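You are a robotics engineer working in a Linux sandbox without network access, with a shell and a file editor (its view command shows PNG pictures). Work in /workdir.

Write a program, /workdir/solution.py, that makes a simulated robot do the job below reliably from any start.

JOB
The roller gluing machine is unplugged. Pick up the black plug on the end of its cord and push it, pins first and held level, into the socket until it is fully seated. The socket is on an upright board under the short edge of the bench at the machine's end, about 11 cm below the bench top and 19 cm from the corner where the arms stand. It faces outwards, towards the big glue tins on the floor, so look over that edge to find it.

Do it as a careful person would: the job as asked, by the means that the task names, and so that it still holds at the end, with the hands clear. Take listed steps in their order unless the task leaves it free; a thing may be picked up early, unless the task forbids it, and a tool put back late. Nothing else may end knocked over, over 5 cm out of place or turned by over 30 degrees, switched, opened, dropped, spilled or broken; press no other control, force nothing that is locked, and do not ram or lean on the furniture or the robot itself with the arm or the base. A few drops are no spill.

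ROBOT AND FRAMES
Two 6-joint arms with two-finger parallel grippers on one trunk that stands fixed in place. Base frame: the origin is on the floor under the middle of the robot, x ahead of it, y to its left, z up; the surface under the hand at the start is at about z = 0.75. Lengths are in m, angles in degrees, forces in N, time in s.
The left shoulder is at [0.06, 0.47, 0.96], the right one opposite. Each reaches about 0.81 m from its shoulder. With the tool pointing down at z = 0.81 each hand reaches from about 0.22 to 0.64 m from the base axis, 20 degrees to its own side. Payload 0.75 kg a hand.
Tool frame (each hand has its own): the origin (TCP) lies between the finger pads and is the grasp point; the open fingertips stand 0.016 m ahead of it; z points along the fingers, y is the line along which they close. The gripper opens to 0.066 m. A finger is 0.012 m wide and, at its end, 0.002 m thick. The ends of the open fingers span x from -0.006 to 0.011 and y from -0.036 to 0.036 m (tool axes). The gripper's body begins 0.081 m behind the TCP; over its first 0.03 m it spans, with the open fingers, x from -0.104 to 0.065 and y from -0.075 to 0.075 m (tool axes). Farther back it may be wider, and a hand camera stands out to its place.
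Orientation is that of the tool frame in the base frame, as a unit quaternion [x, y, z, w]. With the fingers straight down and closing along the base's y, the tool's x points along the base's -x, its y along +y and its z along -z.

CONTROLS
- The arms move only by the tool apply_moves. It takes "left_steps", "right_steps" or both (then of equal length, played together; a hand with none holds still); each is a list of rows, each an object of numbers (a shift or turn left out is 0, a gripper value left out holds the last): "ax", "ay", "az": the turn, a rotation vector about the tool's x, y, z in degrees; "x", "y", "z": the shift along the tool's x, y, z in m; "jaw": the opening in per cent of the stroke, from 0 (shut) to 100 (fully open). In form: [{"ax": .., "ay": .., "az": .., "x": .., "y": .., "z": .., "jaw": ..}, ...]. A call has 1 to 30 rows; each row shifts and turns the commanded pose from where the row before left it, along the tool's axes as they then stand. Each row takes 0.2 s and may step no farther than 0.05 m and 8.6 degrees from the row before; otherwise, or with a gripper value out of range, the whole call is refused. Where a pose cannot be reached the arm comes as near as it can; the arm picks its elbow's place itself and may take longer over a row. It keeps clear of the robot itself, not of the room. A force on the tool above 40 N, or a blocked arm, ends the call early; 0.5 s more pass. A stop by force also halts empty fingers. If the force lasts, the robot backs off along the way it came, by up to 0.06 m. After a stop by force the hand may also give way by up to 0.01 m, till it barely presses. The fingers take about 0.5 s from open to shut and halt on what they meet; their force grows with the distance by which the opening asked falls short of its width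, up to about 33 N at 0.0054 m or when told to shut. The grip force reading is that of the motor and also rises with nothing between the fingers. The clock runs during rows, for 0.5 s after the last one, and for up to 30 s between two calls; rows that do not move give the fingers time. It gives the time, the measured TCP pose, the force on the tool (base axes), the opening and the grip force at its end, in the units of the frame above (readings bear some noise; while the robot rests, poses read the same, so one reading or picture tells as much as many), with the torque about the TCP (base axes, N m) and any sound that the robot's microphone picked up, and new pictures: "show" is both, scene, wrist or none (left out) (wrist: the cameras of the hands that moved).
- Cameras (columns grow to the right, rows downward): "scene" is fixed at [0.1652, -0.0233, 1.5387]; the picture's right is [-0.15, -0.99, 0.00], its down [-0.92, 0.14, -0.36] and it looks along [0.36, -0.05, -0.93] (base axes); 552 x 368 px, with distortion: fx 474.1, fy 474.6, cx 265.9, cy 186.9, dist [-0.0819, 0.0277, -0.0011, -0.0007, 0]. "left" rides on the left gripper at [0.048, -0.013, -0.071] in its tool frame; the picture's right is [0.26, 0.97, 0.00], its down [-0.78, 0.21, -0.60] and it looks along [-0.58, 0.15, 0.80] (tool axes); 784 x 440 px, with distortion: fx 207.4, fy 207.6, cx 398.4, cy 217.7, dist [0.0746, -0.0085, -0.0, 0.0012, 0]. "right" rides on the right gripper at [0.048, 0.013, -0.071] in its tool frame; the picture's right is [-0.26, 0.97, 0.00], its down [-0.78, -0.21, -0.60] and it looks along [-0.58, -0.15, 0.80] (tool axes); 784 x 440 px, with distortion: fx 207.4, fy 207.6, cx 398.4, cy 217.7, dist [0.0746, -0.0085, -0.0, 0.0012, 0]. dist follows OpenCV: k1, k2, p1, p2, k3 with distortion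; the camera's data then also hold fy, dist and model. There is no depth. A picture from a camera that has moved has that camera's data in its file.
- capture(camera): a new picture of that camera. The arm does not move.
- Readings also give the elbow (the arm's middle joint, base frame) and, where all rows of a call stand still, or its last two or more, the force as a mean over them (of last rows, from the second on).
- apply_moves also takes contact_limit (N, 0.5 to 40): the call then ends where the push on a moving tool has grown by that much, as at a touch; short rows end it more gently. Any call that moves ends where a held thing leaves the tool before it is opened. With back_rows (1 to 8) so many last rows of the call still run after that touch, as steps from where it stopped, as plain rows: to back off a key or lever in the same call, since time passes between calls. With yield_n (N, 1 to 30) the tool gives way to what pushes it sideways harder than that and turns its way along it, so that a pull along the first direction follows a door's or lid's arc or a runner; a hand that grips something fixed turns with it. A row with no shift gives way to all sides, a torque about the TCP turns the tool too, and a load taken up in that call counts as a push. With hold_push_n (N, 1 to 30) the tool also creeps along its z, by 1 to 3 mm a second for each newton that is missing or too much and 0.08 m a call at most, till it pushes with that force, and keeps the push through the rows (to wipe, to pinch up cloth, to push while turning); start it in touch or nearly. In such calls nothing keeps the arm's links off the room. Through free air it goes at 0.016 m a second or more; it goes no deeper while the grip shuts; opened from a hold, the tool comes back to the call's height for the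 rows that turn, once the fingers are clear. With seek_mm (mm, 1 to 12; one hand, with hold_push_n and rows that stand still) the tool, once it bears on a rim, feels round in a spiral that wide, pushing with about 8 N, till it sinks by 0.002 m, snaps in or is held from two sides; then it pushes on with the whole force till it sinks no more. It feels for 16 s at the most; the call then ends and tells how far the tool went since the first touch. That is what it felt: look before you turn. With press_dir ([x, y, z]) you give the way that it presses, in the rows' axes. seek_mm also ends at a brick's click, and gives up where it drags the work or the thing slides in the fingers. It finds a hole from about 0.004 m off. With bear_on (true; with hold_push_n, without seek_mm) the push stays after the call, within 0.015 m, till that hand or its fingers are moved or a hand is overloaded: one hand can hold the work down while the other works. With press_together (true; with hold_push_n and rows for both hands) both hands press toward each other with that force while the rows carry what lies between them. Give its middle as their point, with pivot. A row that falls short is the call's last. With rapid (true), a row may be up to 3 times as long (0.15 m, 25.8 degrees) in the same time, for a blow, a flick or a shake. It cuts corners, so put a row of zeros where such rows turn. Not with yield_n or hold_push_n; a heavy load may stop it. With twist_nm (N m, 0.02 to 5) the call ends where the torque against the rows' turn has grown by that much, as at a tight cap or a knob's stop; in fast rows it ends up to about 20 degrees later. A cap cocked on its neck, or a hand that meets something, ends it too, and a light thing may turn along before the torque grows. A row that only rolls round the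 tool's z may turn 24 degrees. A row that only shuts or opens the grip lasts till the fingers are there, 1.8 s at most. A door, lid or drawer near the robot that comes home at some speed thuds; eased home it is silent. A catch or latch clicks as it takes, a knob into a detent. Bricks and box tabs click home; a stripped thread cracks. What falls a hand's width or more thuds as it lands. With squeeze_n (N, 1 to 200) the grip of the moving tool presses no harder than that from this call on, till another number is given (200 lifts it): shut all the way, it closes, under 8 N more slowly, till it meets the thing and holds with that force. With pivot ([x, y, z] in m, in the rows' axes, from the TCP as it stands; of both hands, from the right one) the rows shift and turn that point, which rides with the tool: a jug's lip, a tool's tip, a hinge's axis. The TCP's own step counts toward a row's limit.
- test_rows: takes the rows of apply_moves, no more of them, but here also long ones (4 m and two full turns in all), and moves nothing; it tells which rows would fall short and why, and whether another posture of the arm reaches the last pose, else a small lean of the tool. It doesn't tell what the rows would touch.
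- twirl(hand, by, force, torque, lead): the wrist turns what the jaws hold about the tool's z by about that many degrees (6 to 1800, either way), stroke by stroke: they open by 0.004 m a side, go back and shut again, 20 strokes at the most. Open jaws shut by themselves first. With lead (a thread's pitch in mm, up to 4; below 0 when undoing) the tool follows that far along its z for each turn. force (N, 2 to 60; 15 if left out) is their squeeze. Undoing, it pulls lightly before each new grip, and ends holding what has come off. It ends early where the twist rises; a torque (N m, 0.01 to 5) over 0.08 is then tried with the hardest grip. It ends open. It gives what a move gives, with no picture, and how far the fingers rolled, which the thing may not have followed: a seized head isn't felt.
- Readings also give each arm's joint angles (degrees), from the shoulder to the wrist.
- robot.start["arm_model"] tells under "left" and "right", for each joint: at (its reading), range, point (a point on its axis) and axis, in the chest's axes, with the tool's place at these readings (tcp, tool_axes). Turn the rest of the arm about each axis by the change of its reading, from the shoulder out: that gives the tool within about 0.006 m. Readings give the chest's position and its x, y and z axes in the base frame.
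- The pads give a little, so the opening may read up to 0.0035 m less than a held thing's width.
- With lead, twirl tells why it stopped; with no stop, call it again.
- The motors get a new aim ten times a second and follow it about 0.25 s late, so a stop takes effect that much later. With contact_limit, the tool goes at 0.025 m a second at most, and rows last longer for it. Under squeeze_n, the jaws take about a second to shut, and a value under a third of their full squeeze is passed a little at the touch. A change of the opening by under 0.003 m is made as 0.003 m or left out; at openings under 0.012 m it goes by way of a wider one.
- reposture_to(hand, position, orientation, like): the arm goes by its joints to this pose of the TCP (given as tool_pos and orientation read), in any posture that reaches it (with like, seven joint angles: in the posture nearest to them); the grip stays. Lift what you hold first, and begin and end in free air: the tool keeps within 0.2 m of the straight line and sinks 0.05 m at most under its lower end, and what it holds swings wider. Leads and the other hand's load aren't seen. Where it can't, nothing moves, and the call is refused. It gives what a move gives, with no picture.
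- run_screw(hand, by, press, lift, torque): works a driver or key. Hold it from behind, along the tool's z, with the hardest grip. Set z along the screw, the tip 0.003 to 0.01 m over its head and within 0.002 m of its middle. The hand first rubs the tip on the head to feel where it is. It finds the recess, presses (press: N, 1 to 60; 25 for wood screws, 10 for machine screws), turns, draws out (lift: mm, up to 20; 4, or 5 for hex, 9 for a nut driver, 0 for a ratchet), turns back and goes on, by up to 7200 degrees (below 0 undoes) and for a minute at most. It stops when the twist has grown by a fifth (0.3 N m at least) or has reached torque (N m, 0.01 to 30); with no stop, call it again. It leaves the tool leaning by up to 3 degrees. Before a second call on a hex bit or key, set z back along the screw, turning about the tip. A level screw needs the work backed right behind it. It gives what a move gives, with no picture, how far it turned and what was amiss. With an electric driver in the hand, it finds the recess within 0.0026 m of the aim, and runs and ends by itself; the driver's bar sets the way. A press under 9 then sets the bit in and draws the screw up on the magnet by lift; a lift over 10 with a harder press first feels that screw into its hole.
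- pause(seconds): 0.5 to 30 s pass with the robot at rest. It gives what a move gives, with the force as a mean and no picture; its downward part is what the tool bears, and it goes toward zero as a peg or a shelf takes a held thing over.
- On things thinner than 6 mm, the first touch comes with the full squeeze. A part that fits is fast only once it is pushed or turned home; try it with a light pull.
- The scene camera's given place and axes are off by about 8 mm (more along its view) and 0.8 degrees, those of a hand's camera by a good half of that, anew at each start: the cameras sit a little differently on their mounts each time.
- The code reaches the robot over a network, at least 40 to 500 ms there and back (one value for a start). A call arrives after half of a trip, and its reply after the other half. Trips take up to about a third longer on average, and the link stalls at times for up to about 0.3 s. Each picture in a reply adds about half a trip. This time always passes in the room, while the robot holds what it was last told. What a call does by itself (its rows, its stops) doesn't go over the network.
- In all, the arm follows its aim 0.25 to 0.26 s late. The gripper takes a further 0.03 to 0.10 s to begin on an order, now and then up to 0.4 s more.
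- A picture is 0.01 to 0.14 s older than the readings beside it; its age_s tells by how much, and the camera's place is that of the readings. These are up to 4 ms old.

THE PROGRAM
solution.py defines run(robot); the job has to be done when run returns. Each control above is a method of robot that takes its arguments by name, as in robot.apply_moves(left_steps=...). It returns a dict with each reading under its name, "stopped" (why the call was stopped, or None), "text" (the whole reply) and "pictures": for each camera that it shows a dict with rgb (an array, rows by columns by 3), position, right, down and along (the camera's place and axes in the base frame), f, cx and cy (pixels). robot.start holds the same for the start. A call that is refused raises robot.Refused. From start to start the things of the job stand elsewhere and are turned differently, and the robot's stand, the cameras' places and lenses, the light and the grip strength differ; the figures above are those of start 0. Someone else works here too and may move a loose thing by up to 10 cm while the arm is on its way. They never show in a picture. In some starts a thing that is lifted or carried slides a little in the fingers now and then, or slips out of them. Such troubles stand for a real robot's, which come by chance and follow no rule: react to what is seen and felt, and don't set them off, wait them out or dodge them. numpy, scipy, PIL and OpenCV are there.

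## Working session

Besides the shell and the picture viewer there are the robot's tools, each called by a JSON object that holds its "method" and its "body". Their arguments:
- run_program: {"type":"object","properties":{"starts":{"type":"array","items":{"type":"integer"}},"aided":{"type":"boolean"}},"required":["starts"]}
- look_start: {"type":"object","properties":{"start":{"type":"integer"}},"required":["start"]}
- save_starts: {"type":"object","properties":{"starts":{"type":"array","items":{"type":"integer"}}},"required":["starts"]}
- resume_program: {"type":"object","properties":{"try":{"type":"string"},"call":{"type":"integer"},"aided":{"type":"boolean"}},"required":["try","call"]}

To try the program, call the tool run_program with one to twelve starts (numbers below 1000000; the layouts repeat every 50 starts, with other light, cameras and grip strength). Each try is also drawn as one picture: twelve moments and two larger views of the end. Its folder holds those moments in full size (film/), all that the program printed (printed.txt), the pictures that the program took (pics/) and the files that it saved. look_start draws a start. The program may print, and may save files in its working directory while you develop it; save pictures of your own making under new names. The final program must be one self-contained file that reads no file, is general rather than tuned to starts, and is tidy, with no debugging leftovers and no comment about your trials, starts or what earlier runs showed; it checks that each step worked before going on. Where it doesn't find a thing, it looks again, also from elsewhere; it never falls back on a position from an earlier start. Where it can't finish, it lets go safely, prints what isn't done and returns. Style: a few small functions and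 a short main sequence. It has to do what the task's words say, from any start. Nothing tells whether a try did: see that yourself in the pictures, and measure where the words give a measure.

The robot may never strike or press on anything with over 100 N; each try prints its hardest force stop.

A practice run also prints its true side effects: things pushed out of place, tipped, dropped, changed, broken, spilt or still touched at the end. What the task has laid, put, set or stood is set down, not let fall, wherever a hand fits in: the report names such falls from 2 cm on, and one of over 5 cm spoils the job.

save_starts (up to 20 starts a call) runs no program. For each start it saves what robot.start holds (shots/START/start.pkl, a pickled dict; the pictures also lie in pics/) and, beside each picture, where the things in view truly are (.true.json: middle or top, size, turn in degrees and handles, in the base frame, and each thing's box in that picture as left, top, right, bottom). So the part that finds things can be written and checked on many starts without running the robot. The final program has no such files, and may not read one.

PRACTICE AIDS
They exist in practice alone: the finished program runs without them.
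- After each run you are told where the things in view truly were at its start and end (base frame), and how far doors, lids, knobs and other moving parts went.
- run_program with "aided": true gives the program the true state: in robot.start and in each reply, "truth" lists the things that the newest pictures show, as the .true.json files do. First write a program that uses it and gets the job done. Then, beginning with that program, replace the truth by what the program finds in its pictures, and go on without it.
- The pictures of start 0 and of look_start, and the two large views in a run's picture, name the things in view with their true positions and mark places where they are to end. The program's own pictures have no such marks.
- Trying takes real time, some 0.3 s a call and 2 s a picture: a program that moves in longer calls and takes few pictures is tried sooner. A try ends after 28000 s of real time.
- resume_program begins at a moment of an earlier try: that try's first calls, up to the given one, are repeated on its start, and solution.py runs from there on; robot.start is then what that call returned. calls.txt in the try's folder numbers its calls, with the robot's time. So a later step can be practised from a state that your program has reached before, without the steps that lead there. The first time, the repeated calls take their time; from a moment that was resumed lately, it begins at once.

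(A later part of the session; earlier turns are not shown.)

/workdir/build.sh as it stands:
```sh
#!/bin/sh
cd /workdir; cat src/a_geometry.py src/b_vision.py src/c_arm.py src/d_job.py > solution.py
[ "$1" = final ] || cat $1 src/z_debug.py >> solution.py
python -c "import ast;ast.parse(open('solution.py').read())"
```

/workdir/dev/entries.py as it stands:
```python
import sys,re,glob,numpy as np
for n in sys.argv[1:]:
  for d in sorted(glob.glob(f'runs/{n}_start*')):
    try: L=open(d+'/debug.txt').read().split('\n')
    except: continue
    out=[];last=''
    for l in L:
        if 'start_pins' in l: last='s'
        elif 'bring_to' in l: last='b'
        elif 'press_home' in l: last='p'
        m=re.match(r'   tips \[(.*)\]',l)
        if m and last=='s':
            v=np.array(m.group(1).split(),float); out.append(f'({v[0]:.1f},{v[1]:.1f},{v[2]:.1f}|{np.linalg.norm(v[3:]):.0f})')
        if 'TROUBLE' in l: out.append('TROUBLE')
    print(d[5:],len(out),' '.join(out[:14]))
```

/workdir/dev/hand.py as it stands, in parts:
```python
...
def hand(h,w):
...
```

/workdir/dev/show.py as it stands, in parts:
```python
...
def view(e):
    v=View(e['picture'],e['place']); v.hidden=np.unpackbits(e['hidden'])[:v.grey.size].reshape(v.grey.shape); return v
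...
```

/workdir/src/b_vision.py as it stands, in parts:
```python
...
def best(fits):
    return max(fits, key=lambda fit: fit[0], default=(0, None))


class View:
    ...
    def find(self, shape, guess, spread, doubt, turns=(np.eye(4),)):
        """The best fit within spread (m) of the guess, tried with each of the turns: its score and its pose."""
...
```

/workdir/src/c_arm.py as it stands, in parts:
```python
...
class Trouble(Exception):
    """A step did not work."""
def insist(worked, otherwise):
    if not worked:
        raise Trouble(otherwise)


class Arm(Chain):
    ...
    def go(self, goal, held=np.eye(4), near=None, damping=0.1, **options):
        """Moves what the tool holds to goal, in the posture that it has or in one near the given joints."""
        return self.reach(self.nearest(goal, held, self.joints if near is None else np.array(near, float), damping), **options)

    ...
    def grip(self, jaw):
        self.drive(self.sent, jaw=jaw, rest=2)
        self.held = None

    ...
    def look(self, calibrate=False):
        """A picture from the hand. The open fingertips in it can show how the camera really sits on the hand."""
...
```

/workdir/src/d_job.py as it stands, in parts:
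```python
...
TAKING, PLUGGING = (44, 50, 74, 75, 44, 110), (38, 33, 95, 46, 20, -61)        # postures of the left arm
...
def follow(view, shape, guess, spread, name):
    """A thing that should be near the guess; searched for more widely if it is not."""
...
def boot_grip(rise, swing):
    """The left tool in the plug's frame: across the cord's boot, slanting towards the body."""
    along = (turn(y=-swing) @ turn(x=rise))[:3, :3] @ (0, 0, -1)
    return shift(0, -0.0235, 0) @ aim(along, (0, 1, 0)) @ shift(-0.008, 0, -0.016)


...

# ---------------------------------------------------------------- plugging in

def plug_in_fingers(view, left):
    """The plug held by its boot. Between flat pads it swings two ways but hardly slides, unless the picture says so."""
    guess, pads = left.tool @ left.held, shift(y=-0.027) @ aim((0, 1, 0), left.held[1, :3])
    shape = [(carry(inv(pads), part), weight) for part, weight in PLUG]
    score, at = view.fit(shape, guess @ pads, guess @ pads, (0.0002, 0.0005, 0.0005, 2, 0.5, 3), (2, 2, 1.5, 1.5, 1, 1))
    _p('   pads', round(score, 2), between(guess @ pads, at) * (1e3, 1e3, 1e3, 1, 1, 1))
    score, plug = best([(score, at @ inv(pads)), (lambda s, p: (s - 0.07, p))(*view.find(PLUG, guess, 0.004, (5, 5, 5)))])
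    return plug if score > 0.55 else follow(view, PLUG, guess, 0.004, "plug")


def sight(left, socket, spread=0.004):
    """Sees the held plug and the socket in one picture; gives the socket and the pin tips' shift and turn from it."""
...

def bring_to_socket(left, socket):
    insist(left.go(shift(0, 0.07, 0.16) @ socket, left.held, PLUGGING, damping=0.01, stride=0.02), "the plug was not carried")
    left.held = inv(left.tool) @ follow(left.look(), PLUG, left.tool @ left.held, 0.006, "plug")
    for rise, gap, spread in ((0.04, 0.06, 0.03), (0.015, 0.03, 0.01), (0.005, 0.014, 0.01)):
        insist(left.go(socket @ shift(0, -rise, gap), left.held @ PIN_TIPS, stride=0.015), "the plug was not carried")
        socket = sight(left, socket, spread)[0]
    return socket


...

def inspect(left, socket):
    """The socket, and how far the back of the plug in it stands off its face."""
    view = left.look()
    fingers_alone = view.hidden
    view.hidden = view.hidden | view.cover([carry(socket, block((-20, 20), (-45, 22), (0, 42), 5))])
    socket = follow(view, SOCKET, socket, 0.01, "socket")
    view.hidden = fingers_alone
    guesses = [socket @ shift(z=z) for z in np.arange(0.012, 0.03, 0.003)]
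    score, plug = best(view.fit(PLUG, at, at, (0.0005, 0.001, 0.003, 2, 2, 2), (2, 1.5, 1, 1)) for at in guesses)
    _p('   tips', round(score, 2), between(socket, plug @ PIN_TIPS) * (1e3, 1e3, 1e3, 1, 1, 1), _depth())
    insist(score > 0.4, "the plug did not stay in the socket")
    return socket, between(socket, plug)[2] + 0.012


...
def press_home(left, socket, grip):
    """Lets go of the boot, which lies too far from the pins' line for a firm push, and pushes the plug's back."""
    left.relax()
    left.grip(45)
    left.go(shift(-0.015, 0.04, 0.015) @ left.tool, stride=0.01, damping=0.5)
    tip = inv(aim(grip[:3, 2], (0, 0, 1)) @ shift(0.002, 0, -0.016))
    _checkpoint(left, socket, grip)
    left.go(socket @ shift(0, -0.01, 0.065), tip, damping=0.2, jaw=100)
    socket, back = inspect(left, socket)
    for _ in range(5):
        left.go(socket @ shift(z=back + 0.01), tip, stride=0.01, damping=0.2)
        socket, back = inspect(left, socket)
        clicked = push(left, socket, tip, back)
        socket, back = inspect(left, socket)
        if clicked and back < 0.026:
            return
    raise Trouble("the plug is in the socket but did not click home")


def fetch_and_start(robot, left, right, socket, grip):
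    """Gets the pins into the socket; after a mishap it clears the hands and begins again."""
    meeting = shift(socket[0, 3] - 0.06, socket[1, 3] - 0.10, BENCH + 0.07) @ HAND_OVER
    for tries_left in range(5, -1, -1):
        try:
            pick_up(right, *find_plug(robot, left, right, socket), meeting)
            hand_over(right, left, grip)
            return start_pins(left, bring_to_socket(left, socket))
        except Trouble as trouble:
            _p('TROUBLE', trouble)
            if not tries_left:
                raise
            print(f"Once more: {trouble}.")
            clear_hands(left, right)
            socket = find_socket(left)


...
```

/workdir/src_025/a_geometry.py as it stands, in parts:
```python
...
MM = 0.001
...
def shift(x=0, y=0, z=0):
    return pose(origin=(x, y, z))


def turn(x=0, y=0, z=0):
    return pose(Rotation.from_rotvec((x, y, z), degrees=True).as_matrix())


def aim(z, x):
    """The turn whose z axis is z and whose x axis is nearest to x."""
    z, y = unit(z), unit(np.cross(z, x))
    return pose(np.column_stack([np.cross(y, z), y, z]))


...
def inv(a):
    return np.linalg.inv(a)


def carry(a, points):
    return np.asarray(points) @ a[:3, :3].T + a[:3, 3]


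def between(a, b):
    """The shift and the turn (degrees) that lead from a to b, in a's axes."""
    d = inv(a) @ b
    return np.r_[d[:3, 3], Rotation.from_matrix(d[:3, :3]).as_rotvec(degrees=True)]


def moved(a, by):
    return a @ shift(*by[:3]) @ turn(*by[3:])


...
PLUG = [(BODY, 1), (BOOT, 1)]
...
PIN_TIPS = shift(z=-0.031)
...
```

View /tmp/a.png

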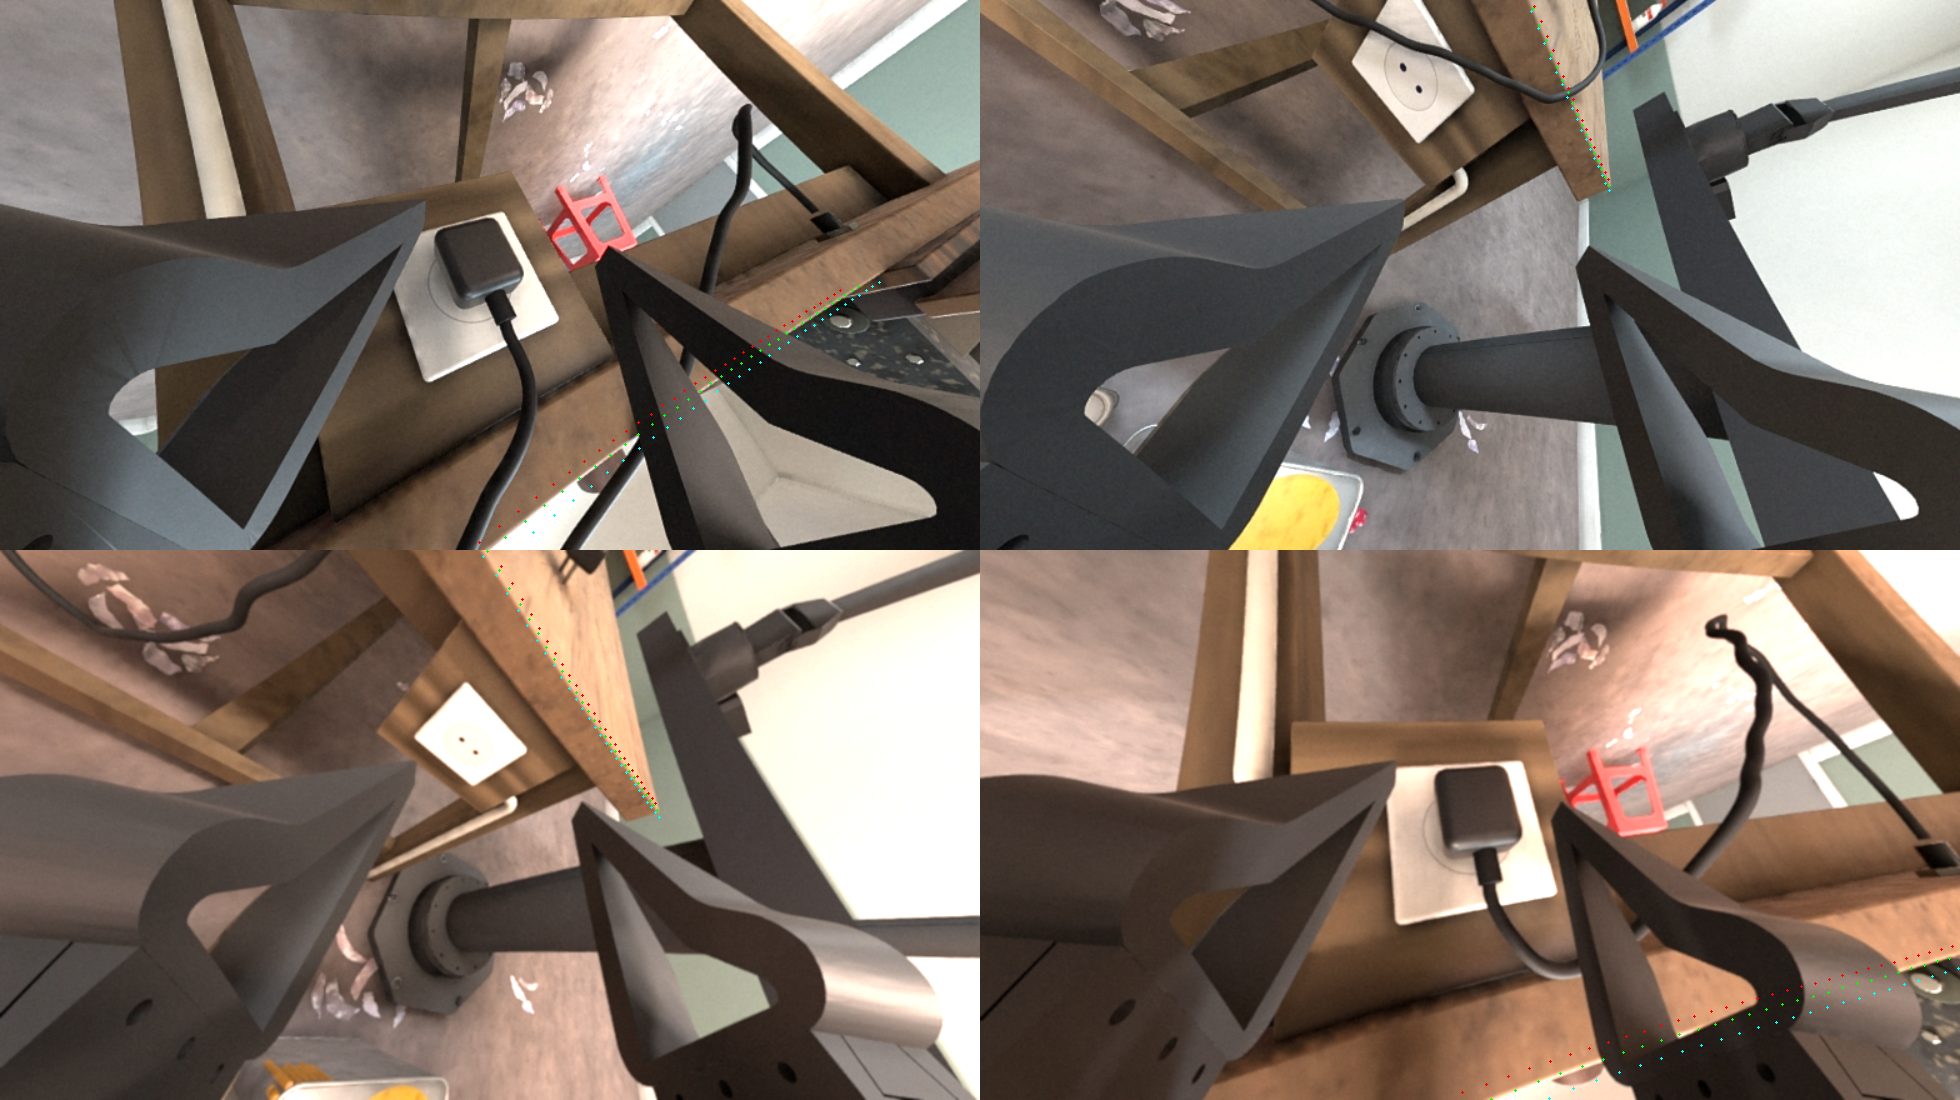

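```bash
cd /workdir && cat > dev/edge.py <<'EOF'
import sys; sys.argv=sys.argv[:1]; __name__='x'
exec(open('dev/hand.py').read()); exec(open('src/d_job.py').read())
np.set_printoptions(precision=0,suppress=True,linewidth=200)
def gap(T,H):   # T tool in socket frame
    P=carry(T,H[0])/MM; up=-P[:,1]; out=P[:,2]
    slab=np.where((out<0)&(up<110)&(up>60),np.maximum(out,np.maximum(up-110,60-up)),np.hypot(np.maximum(out,0),np.maximum(np.maximum(up-110,60-up),0)))
    board=np.where(up<70,out+9.5,99); d=np.minimum(slab,board); d[H[0][:,2]>-0.02]=99
    return d.min(),H[1][d.argmin()]
shut,opened,boot=hand('left',0.0),hand('left',0.033),hand('left',0.005)
for g in ((50,30),(46,35),(42,40)):
    G=boot_grip(*g); print(g,'boot at 8 mm depth',gap(shift(z=0.023)@G,boot),'jaw45',gap(shift(z=0.023)@G,hand('left',0.015)))
    for phi in (0,15,30,45,60,90):
        for sgn in (1,):
            R=aim(G[:3,2],(0,0,1)); Rb=aim(G[:3,2],(0,1,0)); full=between(R,Rb)[5]
            T=R@turn(z=np.sign(full)*phi)@shift(0.002,0,-0.016)
            print('   phi',phi,'of',round(full),'push %.0f %s'%gap(shift(z=0.024)@T,shut),'| tilted %.0f %s'%gap(shift(z=0.024)@T@turn(x=4,y=-3.5),shut),'| look %.0f %s'%gap(shift(z=0.037)@T,opened))
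EOF
python dev/edge.py
```

```text
(50, 30) boot at 8 mm depth (np.float64(17.8372593815006), np.str_('f-1')) jaw45 (np.float64(12.837259381508385), np.str_('f-1'))
   phi 0 of -37 push 16 housing | tilted 25 housing | look 23 housing
   phi 15 of -37 push 23 housing | tilted 32 housing | look 31 housing
   phi 30 of -37 push 30 housing | tilted 37 f-1 | look 33 f-1
   phi 45 of -37 push 22 rail | tilted 32 rail | look 24 f-1
   phi 60 of -37 push 16 rail | tilted 26 rail | look 18 f-1
   phi 90 of -37 push 16 rail | tilted 22 rail | look 17 f-1
(46, 35) boot at 8 mm depth (np.float64(17.977749713796282), np.str_('rail')) jaw45 (np.float64(12.689625090886885), np.str_('f-1'))
   phi 0 of -44 push 9 housing | tilted 19 housing | look 18 housing
   phi 15 of -44 push 19 housing | tilted 28 housing | look 27 housing
   phi 30 of -44 push 28 housing | tilted 37 housing | look 36 f-1
   phi 45 of -44 push 24 rail | tilted 34 rail | look 26 f-1
   phi 60 of -44 push 18 rail | tilted 27 rail | look 20 f-1
   phi 90 of -44 push 18 rail | tilted 24 rail | look 18 f-1
(42, 40) boot at 8 mm depth (np.float64(14.650499483087366), np.str_('rail')) jaw45 (np.float64(12.27589738672705), np.str_('f-1'))
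   phi 0 of -51 push 3 housing | tilted 13 housing | look 16 housing
   phi 15 of -51 push 12 housing | tilted 22 housing | look 20 housing
   phi 30 of -51 push 23 housing | tilted 33 housing | look 32 housing
   phi 45 of -51 push 24 rail | tilted 34 rail | look 29 f-1
   phi 60 of -51 push 18 rail | tilted 27 rail | look 22 f-1
   phi 90 of -51 push 18 rail | tilted 24 rail | look 18 f-1
```

```bash
cd /workdir && cat >> dev/edge.py <<'EOF'
print()
for g,f in (((42,40),(-5,-6.4,26.6,3.3,-3.4,-1.2)),((42,40),(-7.7,-4.6,25.3,3.7,-2.7,-.2)),((42,40),(-3.3,-11.3,29.2,3.1,-3.4,-1.3)),((42,40),(-7.9,-11.1,27.4,3.8,-2.9,-1.1)),((42,40),(2.2,-14.9,24.4,2.1,-3,-1.4)),((46,35),(5.2,-8.6,24.5,-1.2,-.1,-1.2)),((42,40),(1.1,-3.1,21.7,.5,.4,.8))):
    G=boot_grip(*g); T=moved(np.eye(4),np.array(f)*(MM,MM,MM,1,1,1))@aim(G[:3,2],(0,0,1))@shift(0.002,0,-0.016)
    print(g,f,gap(T,shut))
EOF
python dev/edge.py | tail -8
```

```text
(42, 40) (-5, -6.4, 26.6, 3.3, -3.4, -1.2) (np.float64(-1.9672399753481216), np.str_('housing'))
(42, 40) (-7.7, -4.6, 25.3, 3.7, -2.7, -0.2) (np.float64(-2.0566414360908), np.str_('housing'))
(42, 40) (-3.3, -11.3, 29.2, 3.1, -3.4, -1.3) (np.float64(2.8374467280304145), np.str_('housing'))
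(42, 40) (-7.9, -11.1, 27.4, 3.8, -2.9, -1.1) (np.float64(1.537010283827097), np.str_('housing'))
(42, 40) (2.2, -14.9, 24.4, 2.1, -3, -1.4) (np.float64(5.131322241415042), np.str_('housing'))
(46, 35) (5.2, -8.6, 24.5, -1.2, -0.1, -1.2) (np.float64(16.391349341070665), np.str_('housing'))
(42, 40) (1.1, -3.1, 21.7, 0.5, 0.4, 0.8) (np.float64(1.6409904070438261), np.str_('housing'))
```

```bash
cd /workdir && cat > dev/edge2.py <<'EOF'
exec(open('dev/edge.py').read().split('for g in')[0])
def plugpts(depth):
    P=np.vstack([box(-0.016,0.016,-0.018,0.018,-0.012,0.012),box(-0.018,0.018,-0.014,0.014,-0.008,0.008),box(-0.005,0.005,-0.036,-0.02,-0.005,0.005),box(-0.003,0.003,-0.07,-0.036,-0.003,0.003)])
    return cKDTree(P+(0,0,0.031-depth))
errs=[np.zeros(6),np.array((-5,-6,0,4,-3.5,-1)),np.array((2,-8,0,2,-3,-1)),np.array((4,3,0,-1,1,2))]
for g in ((50,30),(46,35),(42,40)):
    G=boot_grip(*g)
    for xt in ((0,0,1),(0,0.5,1),(0,1,1),(0,1,0.5)):
        R=aim(G[:3,2],xt); phi=between(aim(G[:3,2],(0,0,1)),R)[5]; T=R@shift(0.002,0,-0.016)
        E=[moved(np.eye(4),e*(MM,MM,MM,1,1,1)) for e in errs]
        print(g,xt,'phi %.0f'%phi,'push',np.array([gap(shift(z=0.024)@e@T,shut)[0] for e in E]),*[f'| look+{k}: bench {np.array([gap(shift(z=0.027+k*MM)@e@T,opened)[0] for e in E])} plug {np.array([plugpts(0.008)[0:1] if 0 else plugpts(0.008).query(carry(shift(z=0.035+k*MM)@e@T,opened[0]))[0].min()*1000 for e in E])}' for k in (10,18)])
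EOF
python dev/edge2.py
```

```text
(50, 30) (0, 0, 1) phi 0 push [16. 12. 17. 18.] | look+10: bench [23. 18. 23. 25.] plug [17. 14. 15. 15.] | look+18: bench [28. 22. 27. 31.] plug [23. 21. 21. 21.]
(50, 30) (0, 0.5, 1) phi -10 push [21. 17. 22. 22.] | look+10: bench [28. 24. 29. 30.] plug [16. 19. 13. 13.] | look+18: bench [33. 28. 33. 35.] plug [20. 23. 17. 18.]
(50, 30) (0, 1, 1) phi -16 push [24. 20. 25. 25.] | look+10: bench [31. 27. 32. 33.] plug [15. 18. 12. 12.] | look+18: bench [36. 32. 37. 38.] plug [18. 22. 15. 16.]
(50, 30) (0, 1, 0.5) phi -23 push [27. 23. 28. 27.] | look+10: bench [35. 30. 32. 36.] plug [13. 17. 10. 10.] | look+18: bench [40. 35. 40. 41.] plug [17. 20. 14. 14.]
(46, 35) (0, 0, 1) phi -0 push [ 9.  5. 10. 11.] | look+10: bench [18. 11. 16. 22.] plug [16. 14. 14. 14.] | look+18: bench [26. 15. 21. 29.] plug [22. 20. 20. 20.]
(46, 35) (0, 0.5, 1) phi -13 push [18. 13. 18. 19.] | look+10: bench [25. 20. 25. 27.] plug [15. 18. 12. 11.] | look+18: bench [30. 25. 30. 33.] plug [19. 22. 16. 16.]
(46, 35) (0, 1, 1) phi -20 push [22. 18. 22. 24.] | look+10: bench [30. 25. 30. 32.] plug [13. 17. 10. 10.] | look+18: bench [35. 30. 35. 37.] plug [17. 20. 14. 14.]
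(46, 35) (0, 1, 0.5) phi -28 push [27. 22. 27. 28.] | look+10: bench [36. 29. 31. 37.] plug [12. 16.  9.  8.] | look+18: bench [41. 35. 38. 42.] plug [15. 18. 12. 12.]
(42, 40) (0, 0, 1) phi -0 push [ 3. -4.  1.  7.] | look+10: bench [16.  2.  7. 20.] plug [15. 14. 13. 13.] | look+18: bench [24. 10. 15. 28.] plug [21. 20. 19. 20.]
(42, 40) (0, 0.5, 1) phi -15 push [12.  7. 12. 15.] | look+10: bench [20. 14. 19. 23.] plug [13. 16. 10. 10.] | look+18: bench [26. 19. 24. 30.] plug [17. 20. 14. 15.]
(42, 40) (0, 1, 1) phi -24 push [19. 14. 19. 21.] | look+10: bench [28. 22. 27. 30.] plug [11. 15.  8.  8.] | look+18: bench [33. 27. 32. 35.] plug [15. 18. 12. 12.]
(42, 40) (0, 1, 0.5) phi -34 push [26. 20. 24. 27.] | look+10: bench [35. 27. 29. 37.] plug [10. 14.  7.  7.] | look+18: bench [41. 34. 37. 43.] plug [12. 15.  9. 10.]
```

```bash
cd /workdir && cp -r src src_030 && python - <<'EOF'
import re
s=open('src/d_job.py').read()
a=s.index('def bring_to_socket'); b=s.index('def inspect')
s=s[:a]+'''def slide_in(left, socket):
    """One run at the holes, steered picture by picture; gives the socket, and whether the pins now bear the plug."""
    before, stuck = None, 0
    for _ in range(16):
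        socket, miss = sight(left, socket)
        off, gap, tilt = miss[:2] - ENTRY, miss[2], np.linalg.norm(miss[3:])
        stuck = stuck + 1 if before is not None and gap > before - 0.0005 else 0
        if tilt < 7 and gap < (-0.007 if stuck < 3 else -0.005):
            return socket, True
        if stuck > (1 if gap > -0.003 else 3):
            break
        lined_up = gap < -0.003 or (gap < 0.003 and np.hypot(*off) < 0.002 and tilt < 6)
        goal = shift(*ENTRY - off * (stuck > 0), gap - 0.004 if lined_up else max(0.6 * gap - 0.001, 0.001))
        left.go(socket @ goal, left.held @ PIN_TIPS, damping=0.1 if gap > 0.008 else 0.5, stride=0.01)
        before = gap if lined_up else None
    return socket, False


def start_pins(left, socket):
    """Carries the plug over the edge and gets its pins into the holes.
    Each run comes from above and afar, so that no joint has to turn back against its friction near the holes."""
    insist(left.go(shift(0, 0.07, 0.16) @ socket, left.held, PLUGGING, damping=0.01, stride=0.02), "the plug was not carried")
    left.held = inv(left.tool) @ follow(left.look(), PLUG, left.tool @ left.held, 0.006, "plug")
    for _ in range(4):
        for rise, gap, spread in ((0.04, 0.06, 0.03), (0.015, 0.03, 0.01), (0.005, 0.014, 0.01)):
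            insist(left.go(socket @ shift(0, -rise, gap), left.held @ PIN_TIPS, stride=0.015), "the plug was not carried")
            socket = sight(left, socket, spread)[0]
        socket, entered = slide_in(left, socket)
        if entered:
            return socket
        left.go(socket @ shift(z=0.015), left.held @ PIN_TIPS, damping=0.5, stride=0.01)
    raise Trouble("the pins did not go into the holes")


'''+s[b:]
s=s.replace("return start_pins(left, bring_to_socket(left, socket))","return start_pins(left, socket)")
s=s.replace("""# ---------------------------------------------------------------- plugging in
""","""# ---------------------------------------------------------------- plugging in

ENTRY = np.array([-0.4, 0.3]) * MM        # the aim at the holes: a push deflects the soft arm the other way

""")
s=s.replace("""    score, plug = best([(score, at @ inv(pads)), (lambda s, p: (s - 0.07, p))(*view.find(PLUG, guess, 0.004, (5, 5, 5)))])
""","""    slid_score, slid = view.find(PLUG, guess, 0.004, (5, 5, 5))
    score, plug = best([(score, at @ inv(pads)), (slid_score - 0.07, slid)])
""")
s=s.replace("""    tip = inv(aim(grip[:3, 2], (0, 0, 1)) @ shift(0.002, 0, -0.016))
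""","""    tip = inv(aim(grip[:3, 2], (0, 1, 1)) @ shift(0.002, 0, -0.016))        # rolled so that the hand clears the bench
""")
open('src/d_job.py','w').write(s)
s=open('dev/entries.py').read().replace("if 'start_pins' in l: last='s'","if 'slide_in' in l: last='s'\n        elif 'start_pins' in l: last='b'; out+=['/'] if out and out[-1]!='/' else []").replace('out[:14]','out[:30]')
open('dev/entries.py','w').write(s)
EOF
./build.sh; sed -n '/plugging in/,/^def inspect/p' src/d_job.py
```

```text
# ---------------------------------------------------------------- plugging in

ENTRY = np.array([-0.4, 0.3]) * MM        # the aim at the holes: a push deflects the soft arm the other way


def plug_in_fingers(view, left):
    """The plug held by its boot. Between flat pads it swings two ways but hardly slides, unless the picture says so."""
    guess, pads = left.tool @ left.held, shift(y=-0.027) @ aim((0, 1, 0), left.held[1, :3])
    shape = [(carry(inv(pads), part), weight) for part, weight in PLUG]
    score, at = view.fit(shape, guess @ pads, guess @ pads, (0.0002, 0.0005, 0.0005, 2, 0.5, 3), (2, 2, 1.5, 1.5, 1, 1))
    _p('   pads', round(score, 2), between(guess @ pads, at) * (1e3, 1e3, 1e3, 1, 1, 1))
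    slid_score, slid = view.find(PLUG, guess, 0.004, (5, 5, 5))
    score, plug = best([(score, at @ inv(pads)), (slid_score - 0.07, slid)])
    return plug if score > 0.55 else follow(view, PLUG, guess, 0.004, "plug")


def sight(left, socket, spread=0.004):
    """Sees the held plug and the socket in one picture; gives the socket and the pin tips' shift and turn from it."""
    insist(left.holds(), "the plug left the left hand")
    view = left.look()
    plug = plug_in_fingers(view, left)
    left.held = inv(left.tool) @ plug
    view.hidden |= view.cover([carry(plug, part) for part in [BODY, BOOT] + PINS], 3)
    socket = follow(view, SOCKET, socket, spread, "socket")
    _p('   tips', between(socket, plug @ PIN_TIPS) * (1e3, 1e3, 1e3, 1, 1, 1), _depth())
    return socket, between(socket, plug @ PIN_TIPS)


def slide_in(left, socket):
    """One run at the holes, steered picture by picture; gives the socket, and whether the pins now bear the plug."""
    before, stuck = None, 0
    for _ in range(16):
        socket, miss = sight(left, socket)
        off, gap, tilt = miss[:2] - ENTRY, miss[2], np.linalg.norm(miss[3:])
        stuck = stuck + 1 if before is not None and gap > before - 0.0005 else 0
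        if tilt < 7 and gap < (-0.007 if stuck < 3 else -0.005):
            return socket, True
        if stuck > (1 if gap > -0.003 else 3):
            break
        lined_up = gap < -0.003 or (gap < 0.003 and np.hypot(*off) < 0.002 and tilt < 6)
        goal = shift(*ENTRY - off * (stuck > 0), gap - 0.004 if lined_up else max(0.6 * gap - 0.001, 0.001))
        left.go(socket @ goal, left.held @ PIN_TIPS, damping=0.1 if gap > 0.008 else 0.5, stride=0.01)
        before = gap if lined_up else None
    return socket, False


def start_pins(left, socket):
    """Carries the plug over the edge and gets its pins into the holes.
    Each run comes from above and afar, so that no joint has to turn back against its friction near the holes."""
    insist(left.go(shift(0, 0.07, 0.16) @ socket, left.held, PLUGGING, damping=0.01, stride=0.02), "the plug was not carried")
    left.held = inv(left.tool) @ follow(left.look(), PLUG, left.tool @ left.held, 0.006, "plug")
    for _ in range(4):
        for rise, gap, spread in ((0.04, 0.06, 0.03), (0.015, 0.03, 0.01), (0.005, 0.014, 0.01)):
            insist(left.go(socket @ shift(0, -rise, gap), left.held @ PIN_TIPS, stride=0.015), "the plug was not carried")
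            socket = sight(left, socket, spread)[0]
        socket, entered = slide_in(left, socket)
        if entered:
            return socket
        left.go(socket @ shift(z=0.015), left.held @ PIN_TIPS, damping=0.5, stride=0.01)
    raise Trouble("the pins did not go into the holes")


def inspect(left, socket):
```

{"method": "run_program", "body": {"starts": [9,29,59,0,27,24,25,26], "aided": true}}

```text
start 9: the program ran to its end; ended at 354 s after 271 calls; force stops 0; side effects: none; picture: runs/031_start9/film.png
truly, at the start (base frame, m): roller gluing machine plug middle [0.523, -0.135, 0.771], turned -85.0 degrees; socket middle [0.53, -0.052, 0.64], turned -180.0 degrees; wooden mallet middle [0.795, -0.366, 0.804], turned 151.0 degrees
truly, at the end (base frame, m): roller gluing machine plug middle [0.53, -0.037, 0.64], turned 1.0 degrees; socket middle [0.53, -0.052, 0.64], turned -180.0 degrees; roller gluing machine cord middle [0.658, -0.026, 0.663]; white work tray middle [0.665, -0.435, 0.765], turned 90.0 degrees; wooden mallet middle [0.795, -0.366, 0.804], turned 151.0 degrees; rubber band tin middle [0.766, -0.244, 0.769], turned 105.0 degrees; batch card middle [0.652, -0.62, 0.759], turned 99.0 degrees; glued block of batch cards middle [0.648, -0.625, 0.755], turned 92.0 degrees
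Once more: the pins did not go into the holes.
The plug is seated in the socket.

start 29: the program ran to its end; ended at 260 s after 146 calls; force stops 0; side effects: none; picture: runs/031_start29/film.png
truly, at the start (base frame, m): roller gluing machine plug middle [0.557, -0.243, 0.771], turned 115.0 degrees; socket middle [0.53, -0.052, 0.64], turned -180.0 degrees; wooden mallet middle [0.794, -0.366, 0.804], turned 151.0 degrees; white work tray middle [0.665, -0.435, 0.765], turned 90.0 degrees; tangle of rubber bands middle [0.759, -0.335, 0.769], turned 105.0 degrees; tangle of rubber bands middle [0.737, -0.254, 0.769], turned 105.0 degrees; batch card middle [0.652, -0.62, 0.759], turned 99.0 degrees; glued block of batch cards middle [0.648, -0.625, 0.755], turned 92.0 degrees; tangle of rubber bands middle [0.715, -0.17, 0.769], turned 105.0 degrees
truly, at the end (base frame, m): roller gluing machine plug middle [0.53, -0.038, 0.64], turned 1.0 degrees; socket middle [0.53, -0.052, 0.64], turned -180.0 degrees; tangle of rubber bands middle [0.715, -0.17, 0.769], turned 105.0 degrees; roller gluing machine cord middle [0.752, -0.036, 0.575]; tangle of rubber bands middle [0.773, -0.155, 0.769], turned 105.0 degrees; white work tray middle [0.665, -0.435, 0.765], turned 90.0 degrees; rubber band tin middle [0.766, -0.245, 0.769], turned 105.0 degrees; wooden mallet middle [0.794, -0.366, 0.804], turned 151.0 degrees; batch card middle [0.652, -0.62, 0.759], turned 99.0 degrees; glued block of batch cards middle [0.648, -0.625, 0.755], turned 92.0 degrees
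Once more: the boot was not gripped.
The plug is seated in the socket.

start 59: the program ran to its end; ended at 156 s after 92 calls; force stops 0; side effects: none; picture: runs/031_start59/film.png
truly, at the start (base frame, m): roller gluing machine plug middle [0.523, -0.135, 0.771], turned -85.0 degrees; socket middle [0.53, -0.052, 0.64], turned -180.0 degrees; wooden mallet middle [0.795, -0.366, 0.804], turned 151.0 degrees; tangle of rubber bands middle [0.715, -0.17, 0.769], turned 105.0 degrees; tangle of rubber bands middle [0.738, -0.253, 0.769], turned 105.0 degrees; white work tray middle [0.665, -0.435, 0.765], turned 90.0 degrees
truly, at the end (base frame, m): roller gluing machine plug middle [0.53, -0.037, 0.64], turned 1.0 degrees; socket middle [0.53, -0.052, 0.64], turned -180.0 degrees; roller gluing machine cord middle [0.655, -0.025, 0.687]; tangle of rubber bands middle [0.715, -0.17, 0.769], turned 105.0 degrees; white work tray middle [0.665, -0.435, 0.765], turned 90.0 degrees; rubber band tin middle [0.766, -0.244, 0.769], turned 105.0 degrees; wooden mallet middle [0.795, -0.366, 0.804], turned 151.0 degrees; batch card middle [0.652, -0.62, 0.759], turned 99.0 degrees; glued block of batch cards middle [0.648, -0.625, 0.755], turned 92.0 degrees
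The plug is seated in the socket.

start 0: the program ran to its end; ended at 322 s after 198 calls; force stops 0; side effects: none; picture: runs/031_start0/film.png
truly, at the start (base frame, m): roller gluing machine plug middle [0.467, -0.085, 0.77], turned -4.0 degrees; socket middle [0.53, -0.002, 0.64], turned -180.0 degrees; wooden mallet middle [0.795, -0.316, 0.804], turned 151.0 degrees
truly, at the end (base frame, m): roller gluing machine plug middle [0.53, 0.012, 0.64], turned 0.0 degrees; socket middle [0.53, -0.002, 0.64], turned -180.0 degrees; white work tray middle [0.665, -0.385, 0.765], turned 90.0 degrees; batch card middle [0.652, -0.57, 0.759], turned 99.0 degrees; glued block of batch cards middle [0.648, -0.575, 0.755], turned 92.0 degrees
Once more: the plug left the right hand.
Once more: the plug was not lifted.
The plug is not seated: the plug is in the socket but did not click home.

start 27: the program ran to its end; ended at 118 s after 86 calls; force stops 0; side effects: none; picture: runs/031_start27/film.png
truly, at the start (base frame, m): roller gluing machine plug middle [0.378, -0.165, 0.77], turned 64.0 degrees; socket middle [0.48, -0.052, 0.64], turned -180.0 degrees; wooden mallet middle [0.745, -0.366, 0.804], turned 151.0 degrees; tangle of rubber bands middle [0.665, -0.17, 0.769], turned 105.0 degrees; tangle of rubber bands middle [0.688, -0.253, 0.769], turned 105.0 degrees; white work tray middle [0.615, -0.435, 0.765], turned 90.0 degrees; roller gluing machine cord middle [0.621, -0.05, 0.664]; rubber band tin middle [0.716, -0.244, 0.769], turned 105.0 degrees; tangle of rubber bands middle [0.723, -0.155, 0.769], turned 105.0 degrees; tangle of rubber bands middle [0.709, -0.334, 0.769], turned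 105.0 degrees
truly, at the end (base frame, m): roller gluing machine plug middle [0.48, -0.038, 0.64], turned -1.0 degrees; socket middle [0.48, -0.052, 0.64], turned -180.0 degrees; tangle of rubber bands middle [0.665, -0.17, 0.769], turned 105.0 degrees; roller gluing machine cord middle [0.695, -0.058, 0.565]; tangle of rubber bands middle [0.723, -0.155, 0.769], turned 105.0 degrees; white work tray middle [0.615, -0.435, 0.765], turned 90.0 degrees; wooden mallet middle [0.745, -0.366, 0.804], turned 151.0 degrees; batch card middle [0.602, -0.62, 0.759], turned 99.0 degrees; glued block of batch cards middle [0.598, -0.625, 0.755], turned 92.0 degrees; tangle of rubber bands middle [0.688, -0.253, 0.769], turned 105.0 degrees; rubber band tin middle [0.716, -0.244, 0.769], turned 105.0 degrees; tangle of rubber bands middle [0.745, -0.237, 0.769], turned 105.0 degrees
The plug is seated in the socket.

start 24: the program ran to its end; ended at 180 s after 128 calls; force stops 1, the hardest at 40 N; side effects: none; picture: runs/031_start24/film.png
truly, at the start (base frame, m): roller gluing machine plug middle [0.39, -0.097, 0.771], turned 95.0 degrees; socket middle [0.48, -0.002, 0.64], turned -180.0 degrees; wooden mallet middle [0.744, -0.316, 0.804], turned 151.0 degrees; tangle of rubber bands middle [0.665, -0.12, 0.769], turned 105.0 degrees; tangle of rubber bands middle [0.687, -0.204, 0.769], turned 105.0 degrees; white work tray middle [0.615, -0.385, 0.765], turned 90.0 degrees; rubber band tin middle [0.716, -0.195, 0.769], turned 105.0 degrees; tangle of rubber bands middle [0.709, -0.285, 0.769], turned 105.0 degrees; tangle of rubber bands middle [0.723, -0.105, 0.769], turned 105.0 degrees; tangle of rubber bands middle [0.745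, -0.187, 0.769], turned 105.0 degrees; tangle of rubber bands middle [0.767, -0.269, 0.769], turned 105.0 degrees
truly, at the end (base frame, m): roller gluing machine plug middle [0.48, 0.012, 0.64], turned 0.0 degrees; socket middle [0.48, -0.002, 0.64], turned -180.0 degrees; tangle of rubber bands middle [0.665, -0.12, 0.769], turned 105.0 degrees; roller gluing machine cord middle [0.702, -0.019, 0.576]; tangle of rubber bands middle [0.723, -0.105, 0.769], turned 105.0 degrees; white work tray middle [0.615, -0.385, 0.765], turned 90.0 degrees; batch card middle [0.602, -0.57, 0.759], turned 99.0 degrees; glued block of batch cards middle [0.598, -0.575, 0.755], turned 92.0 degrees; tangle of rubber bands middle [0.687, -0.204, 0.769], turned 105.0 degrees; wooden mallet middle [0.744, -0.316, 0.804], turned 151.0 degrees; rubber band tin middle [0.716, -0.195, 0.769], turned 105.0 degrees; rubber stamp middle [0.595, -0.7, 0.79], turned 90.0 degrees; tangle of rubber bands middle [0.745, -0.187, 0.769], turned 105.0 degrees
Once more: the plug was not lifted.
The plug is seated in the socket.

start 25: the program ran to its end; ended at 163 s after 88 calls; force stops 0; side effects: none; picture: runs/031_start25/film.png
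truly, at the start (base frame, m): roller gluing machine plug middle [0.415, -0.074, 0.771], turned 102.0 degrees; socket middle [0.43, -0.002, 0.64], turned -180.0 degrees; wooden mallet middle [0.694, -0.316, 0.804], turned 151.0 degrees; tangle of rubber bands middle [0.615, -0.12, 0.769], turned 105.0 degrees; tangle of rubber bands middle [0.637, -0.204, 0.769], turned 105.0 degrees; white work tray middle [0.565, -0.385, 0.765], turned 90.0 degrees; rubber band tin middle [0.666, -0.195, 0.769], turned 105.0 degrees; tangle of rubber bands middle [0.659, -0.285, 0.769], turned 105.0 degrees; tangle of rubber bands middle [0.673, -0.105, 0.769], turned 105.0 degrees; tangle of rubber bands middle [0.695, -0.187, 0.769], turned 105.0 degrees; tangle of rubber bands middle [0.717, -0.269, 0.769], turned 105.0 degrees
truly, at the end (base frame, m): roller gluing machine plug middle [0.43, 0.012, 0.64], turned 0.0 degrees; socket middle [0.43, -0.002, 0.64], turned -180.0 degrees; tangle of rubber bands middle [0.615, -0.12, 0.769], turned 105.0 degrees; roller gluing machine cord middle [0.656, -0.015, 0.576]; white work tray middle [0.565, -0.385, 0.765], turned 90.0 degrees; batch card middle [0.552, -0.57, 0.759], turned 99.0 degrees; glued block of batch cards middle [0.548, -0.575, 0.755], turned 92.0 degrees; tangle of rubber bands middle [0.673, -0.105, 0.769], turned 105.0 degrees; wooden mallet middle [0.694, -0.316, 0.804], turned 151.0 degrees; rubber stamp middle [0.545, -0.7, 0.79], turned 90.0 degrees; tangle of rubber bands middle [0.637, -0.204, 0.769], turned 105.0 degrees; rubber band tin middle [0.666, -0.195, 0.769], turned 105.0 degrees; yellow pull ring middle [0.671, -0.459, 0.752], turned 98.0 degrees; glue pot lid middle [0.72, -0.409, 0.834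], turned 90.0 degrees; tangle of rubber bands middle [0.695, -0.187, 0.769], turned 105.0 degrees; tangle of rubber bands middle [0.659, -0.285, 0.769], turned 105.0 degrees
The plug is seated in the socket.

start 26: the program ran to its end; ended at 109 s after 70 calls; force stops 0; side effects: gluer plug on the floor; picture: runs/031_start26/film.png
truly, at the start (base frame, m): roller gluing machine plug middle [0.494, -0.135, 0.771], turned -157.0 degrees; socket middle [0.48, 0.048, 0.64], turned -180.0 degrees; wooden mallet middle [0.744, -0.266, 0.804], turned 151.0 degrees; white work tray middle [0.615, -0.335, 0.765], turned 90.0 degrees; tangle of rubber bands middle [0.709, -0.235, 0.769], turned 105.0 degrees; tangle of rubber bands middle [0.687, -0.154, 0.769], turned 105.0 degrees; glue pot lid middle [0.77, -0.359, 0.834], turned 90.0 degrees; tangle of rubber bands middle [0.665, -0.07, 0.769], turned 105.0 degrees; rubber band tin middle [0.716, -0.145, 0.769], turned 105.0 degrees; yellow pull ring middle [0.721, -0.409, 0.752], turned 98.0 degrees; yellow glue pot middle [0.77, -0.359, 0.793], turned 90.0 degrees; tangle of rubber bands middle [0.767, -0.219, 0.769], turned 105.0 degrees; tangle of rubber bands middle [0.745, -0.137, 0.769], turned 105.0 degrees; tangle of rubber bands middle [0.723, -0.055, 0.769], turned 105.0 degrees; tally sheet middle [0.737, -0.507, 0.764], its own corners [[0.822, -0.577, 0.763], [0.831, -0.45, 0.764], [0.652, -0.437, 0.764], [0.643, -0.565, 0.763]], 100% lying open; tally book middle [0.753, -0.509, 0.758], turned 86.0 degrees
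truly, at the end (base frame, m): socket middle [0.48, 0.048, 0.64], turned -180.0 degrees; batch card middle [0.602, -0.52, 0.759], turned 99.0 degrees; glued block of batch cards middle [0.598, -0.525, 0.755], turned 92.0 degrees; white work tray middle [0.615, -0.335, 0.765], turned 90.0 degrees; rubber stamp middle [0.595, -0.65, 0.79], turned 90.0 degrees; wooden mallet middle [0.744, -0.266, 0.804], turned 151.0 degrees
The plug is not seated: the plug did not stay in the socket.
```

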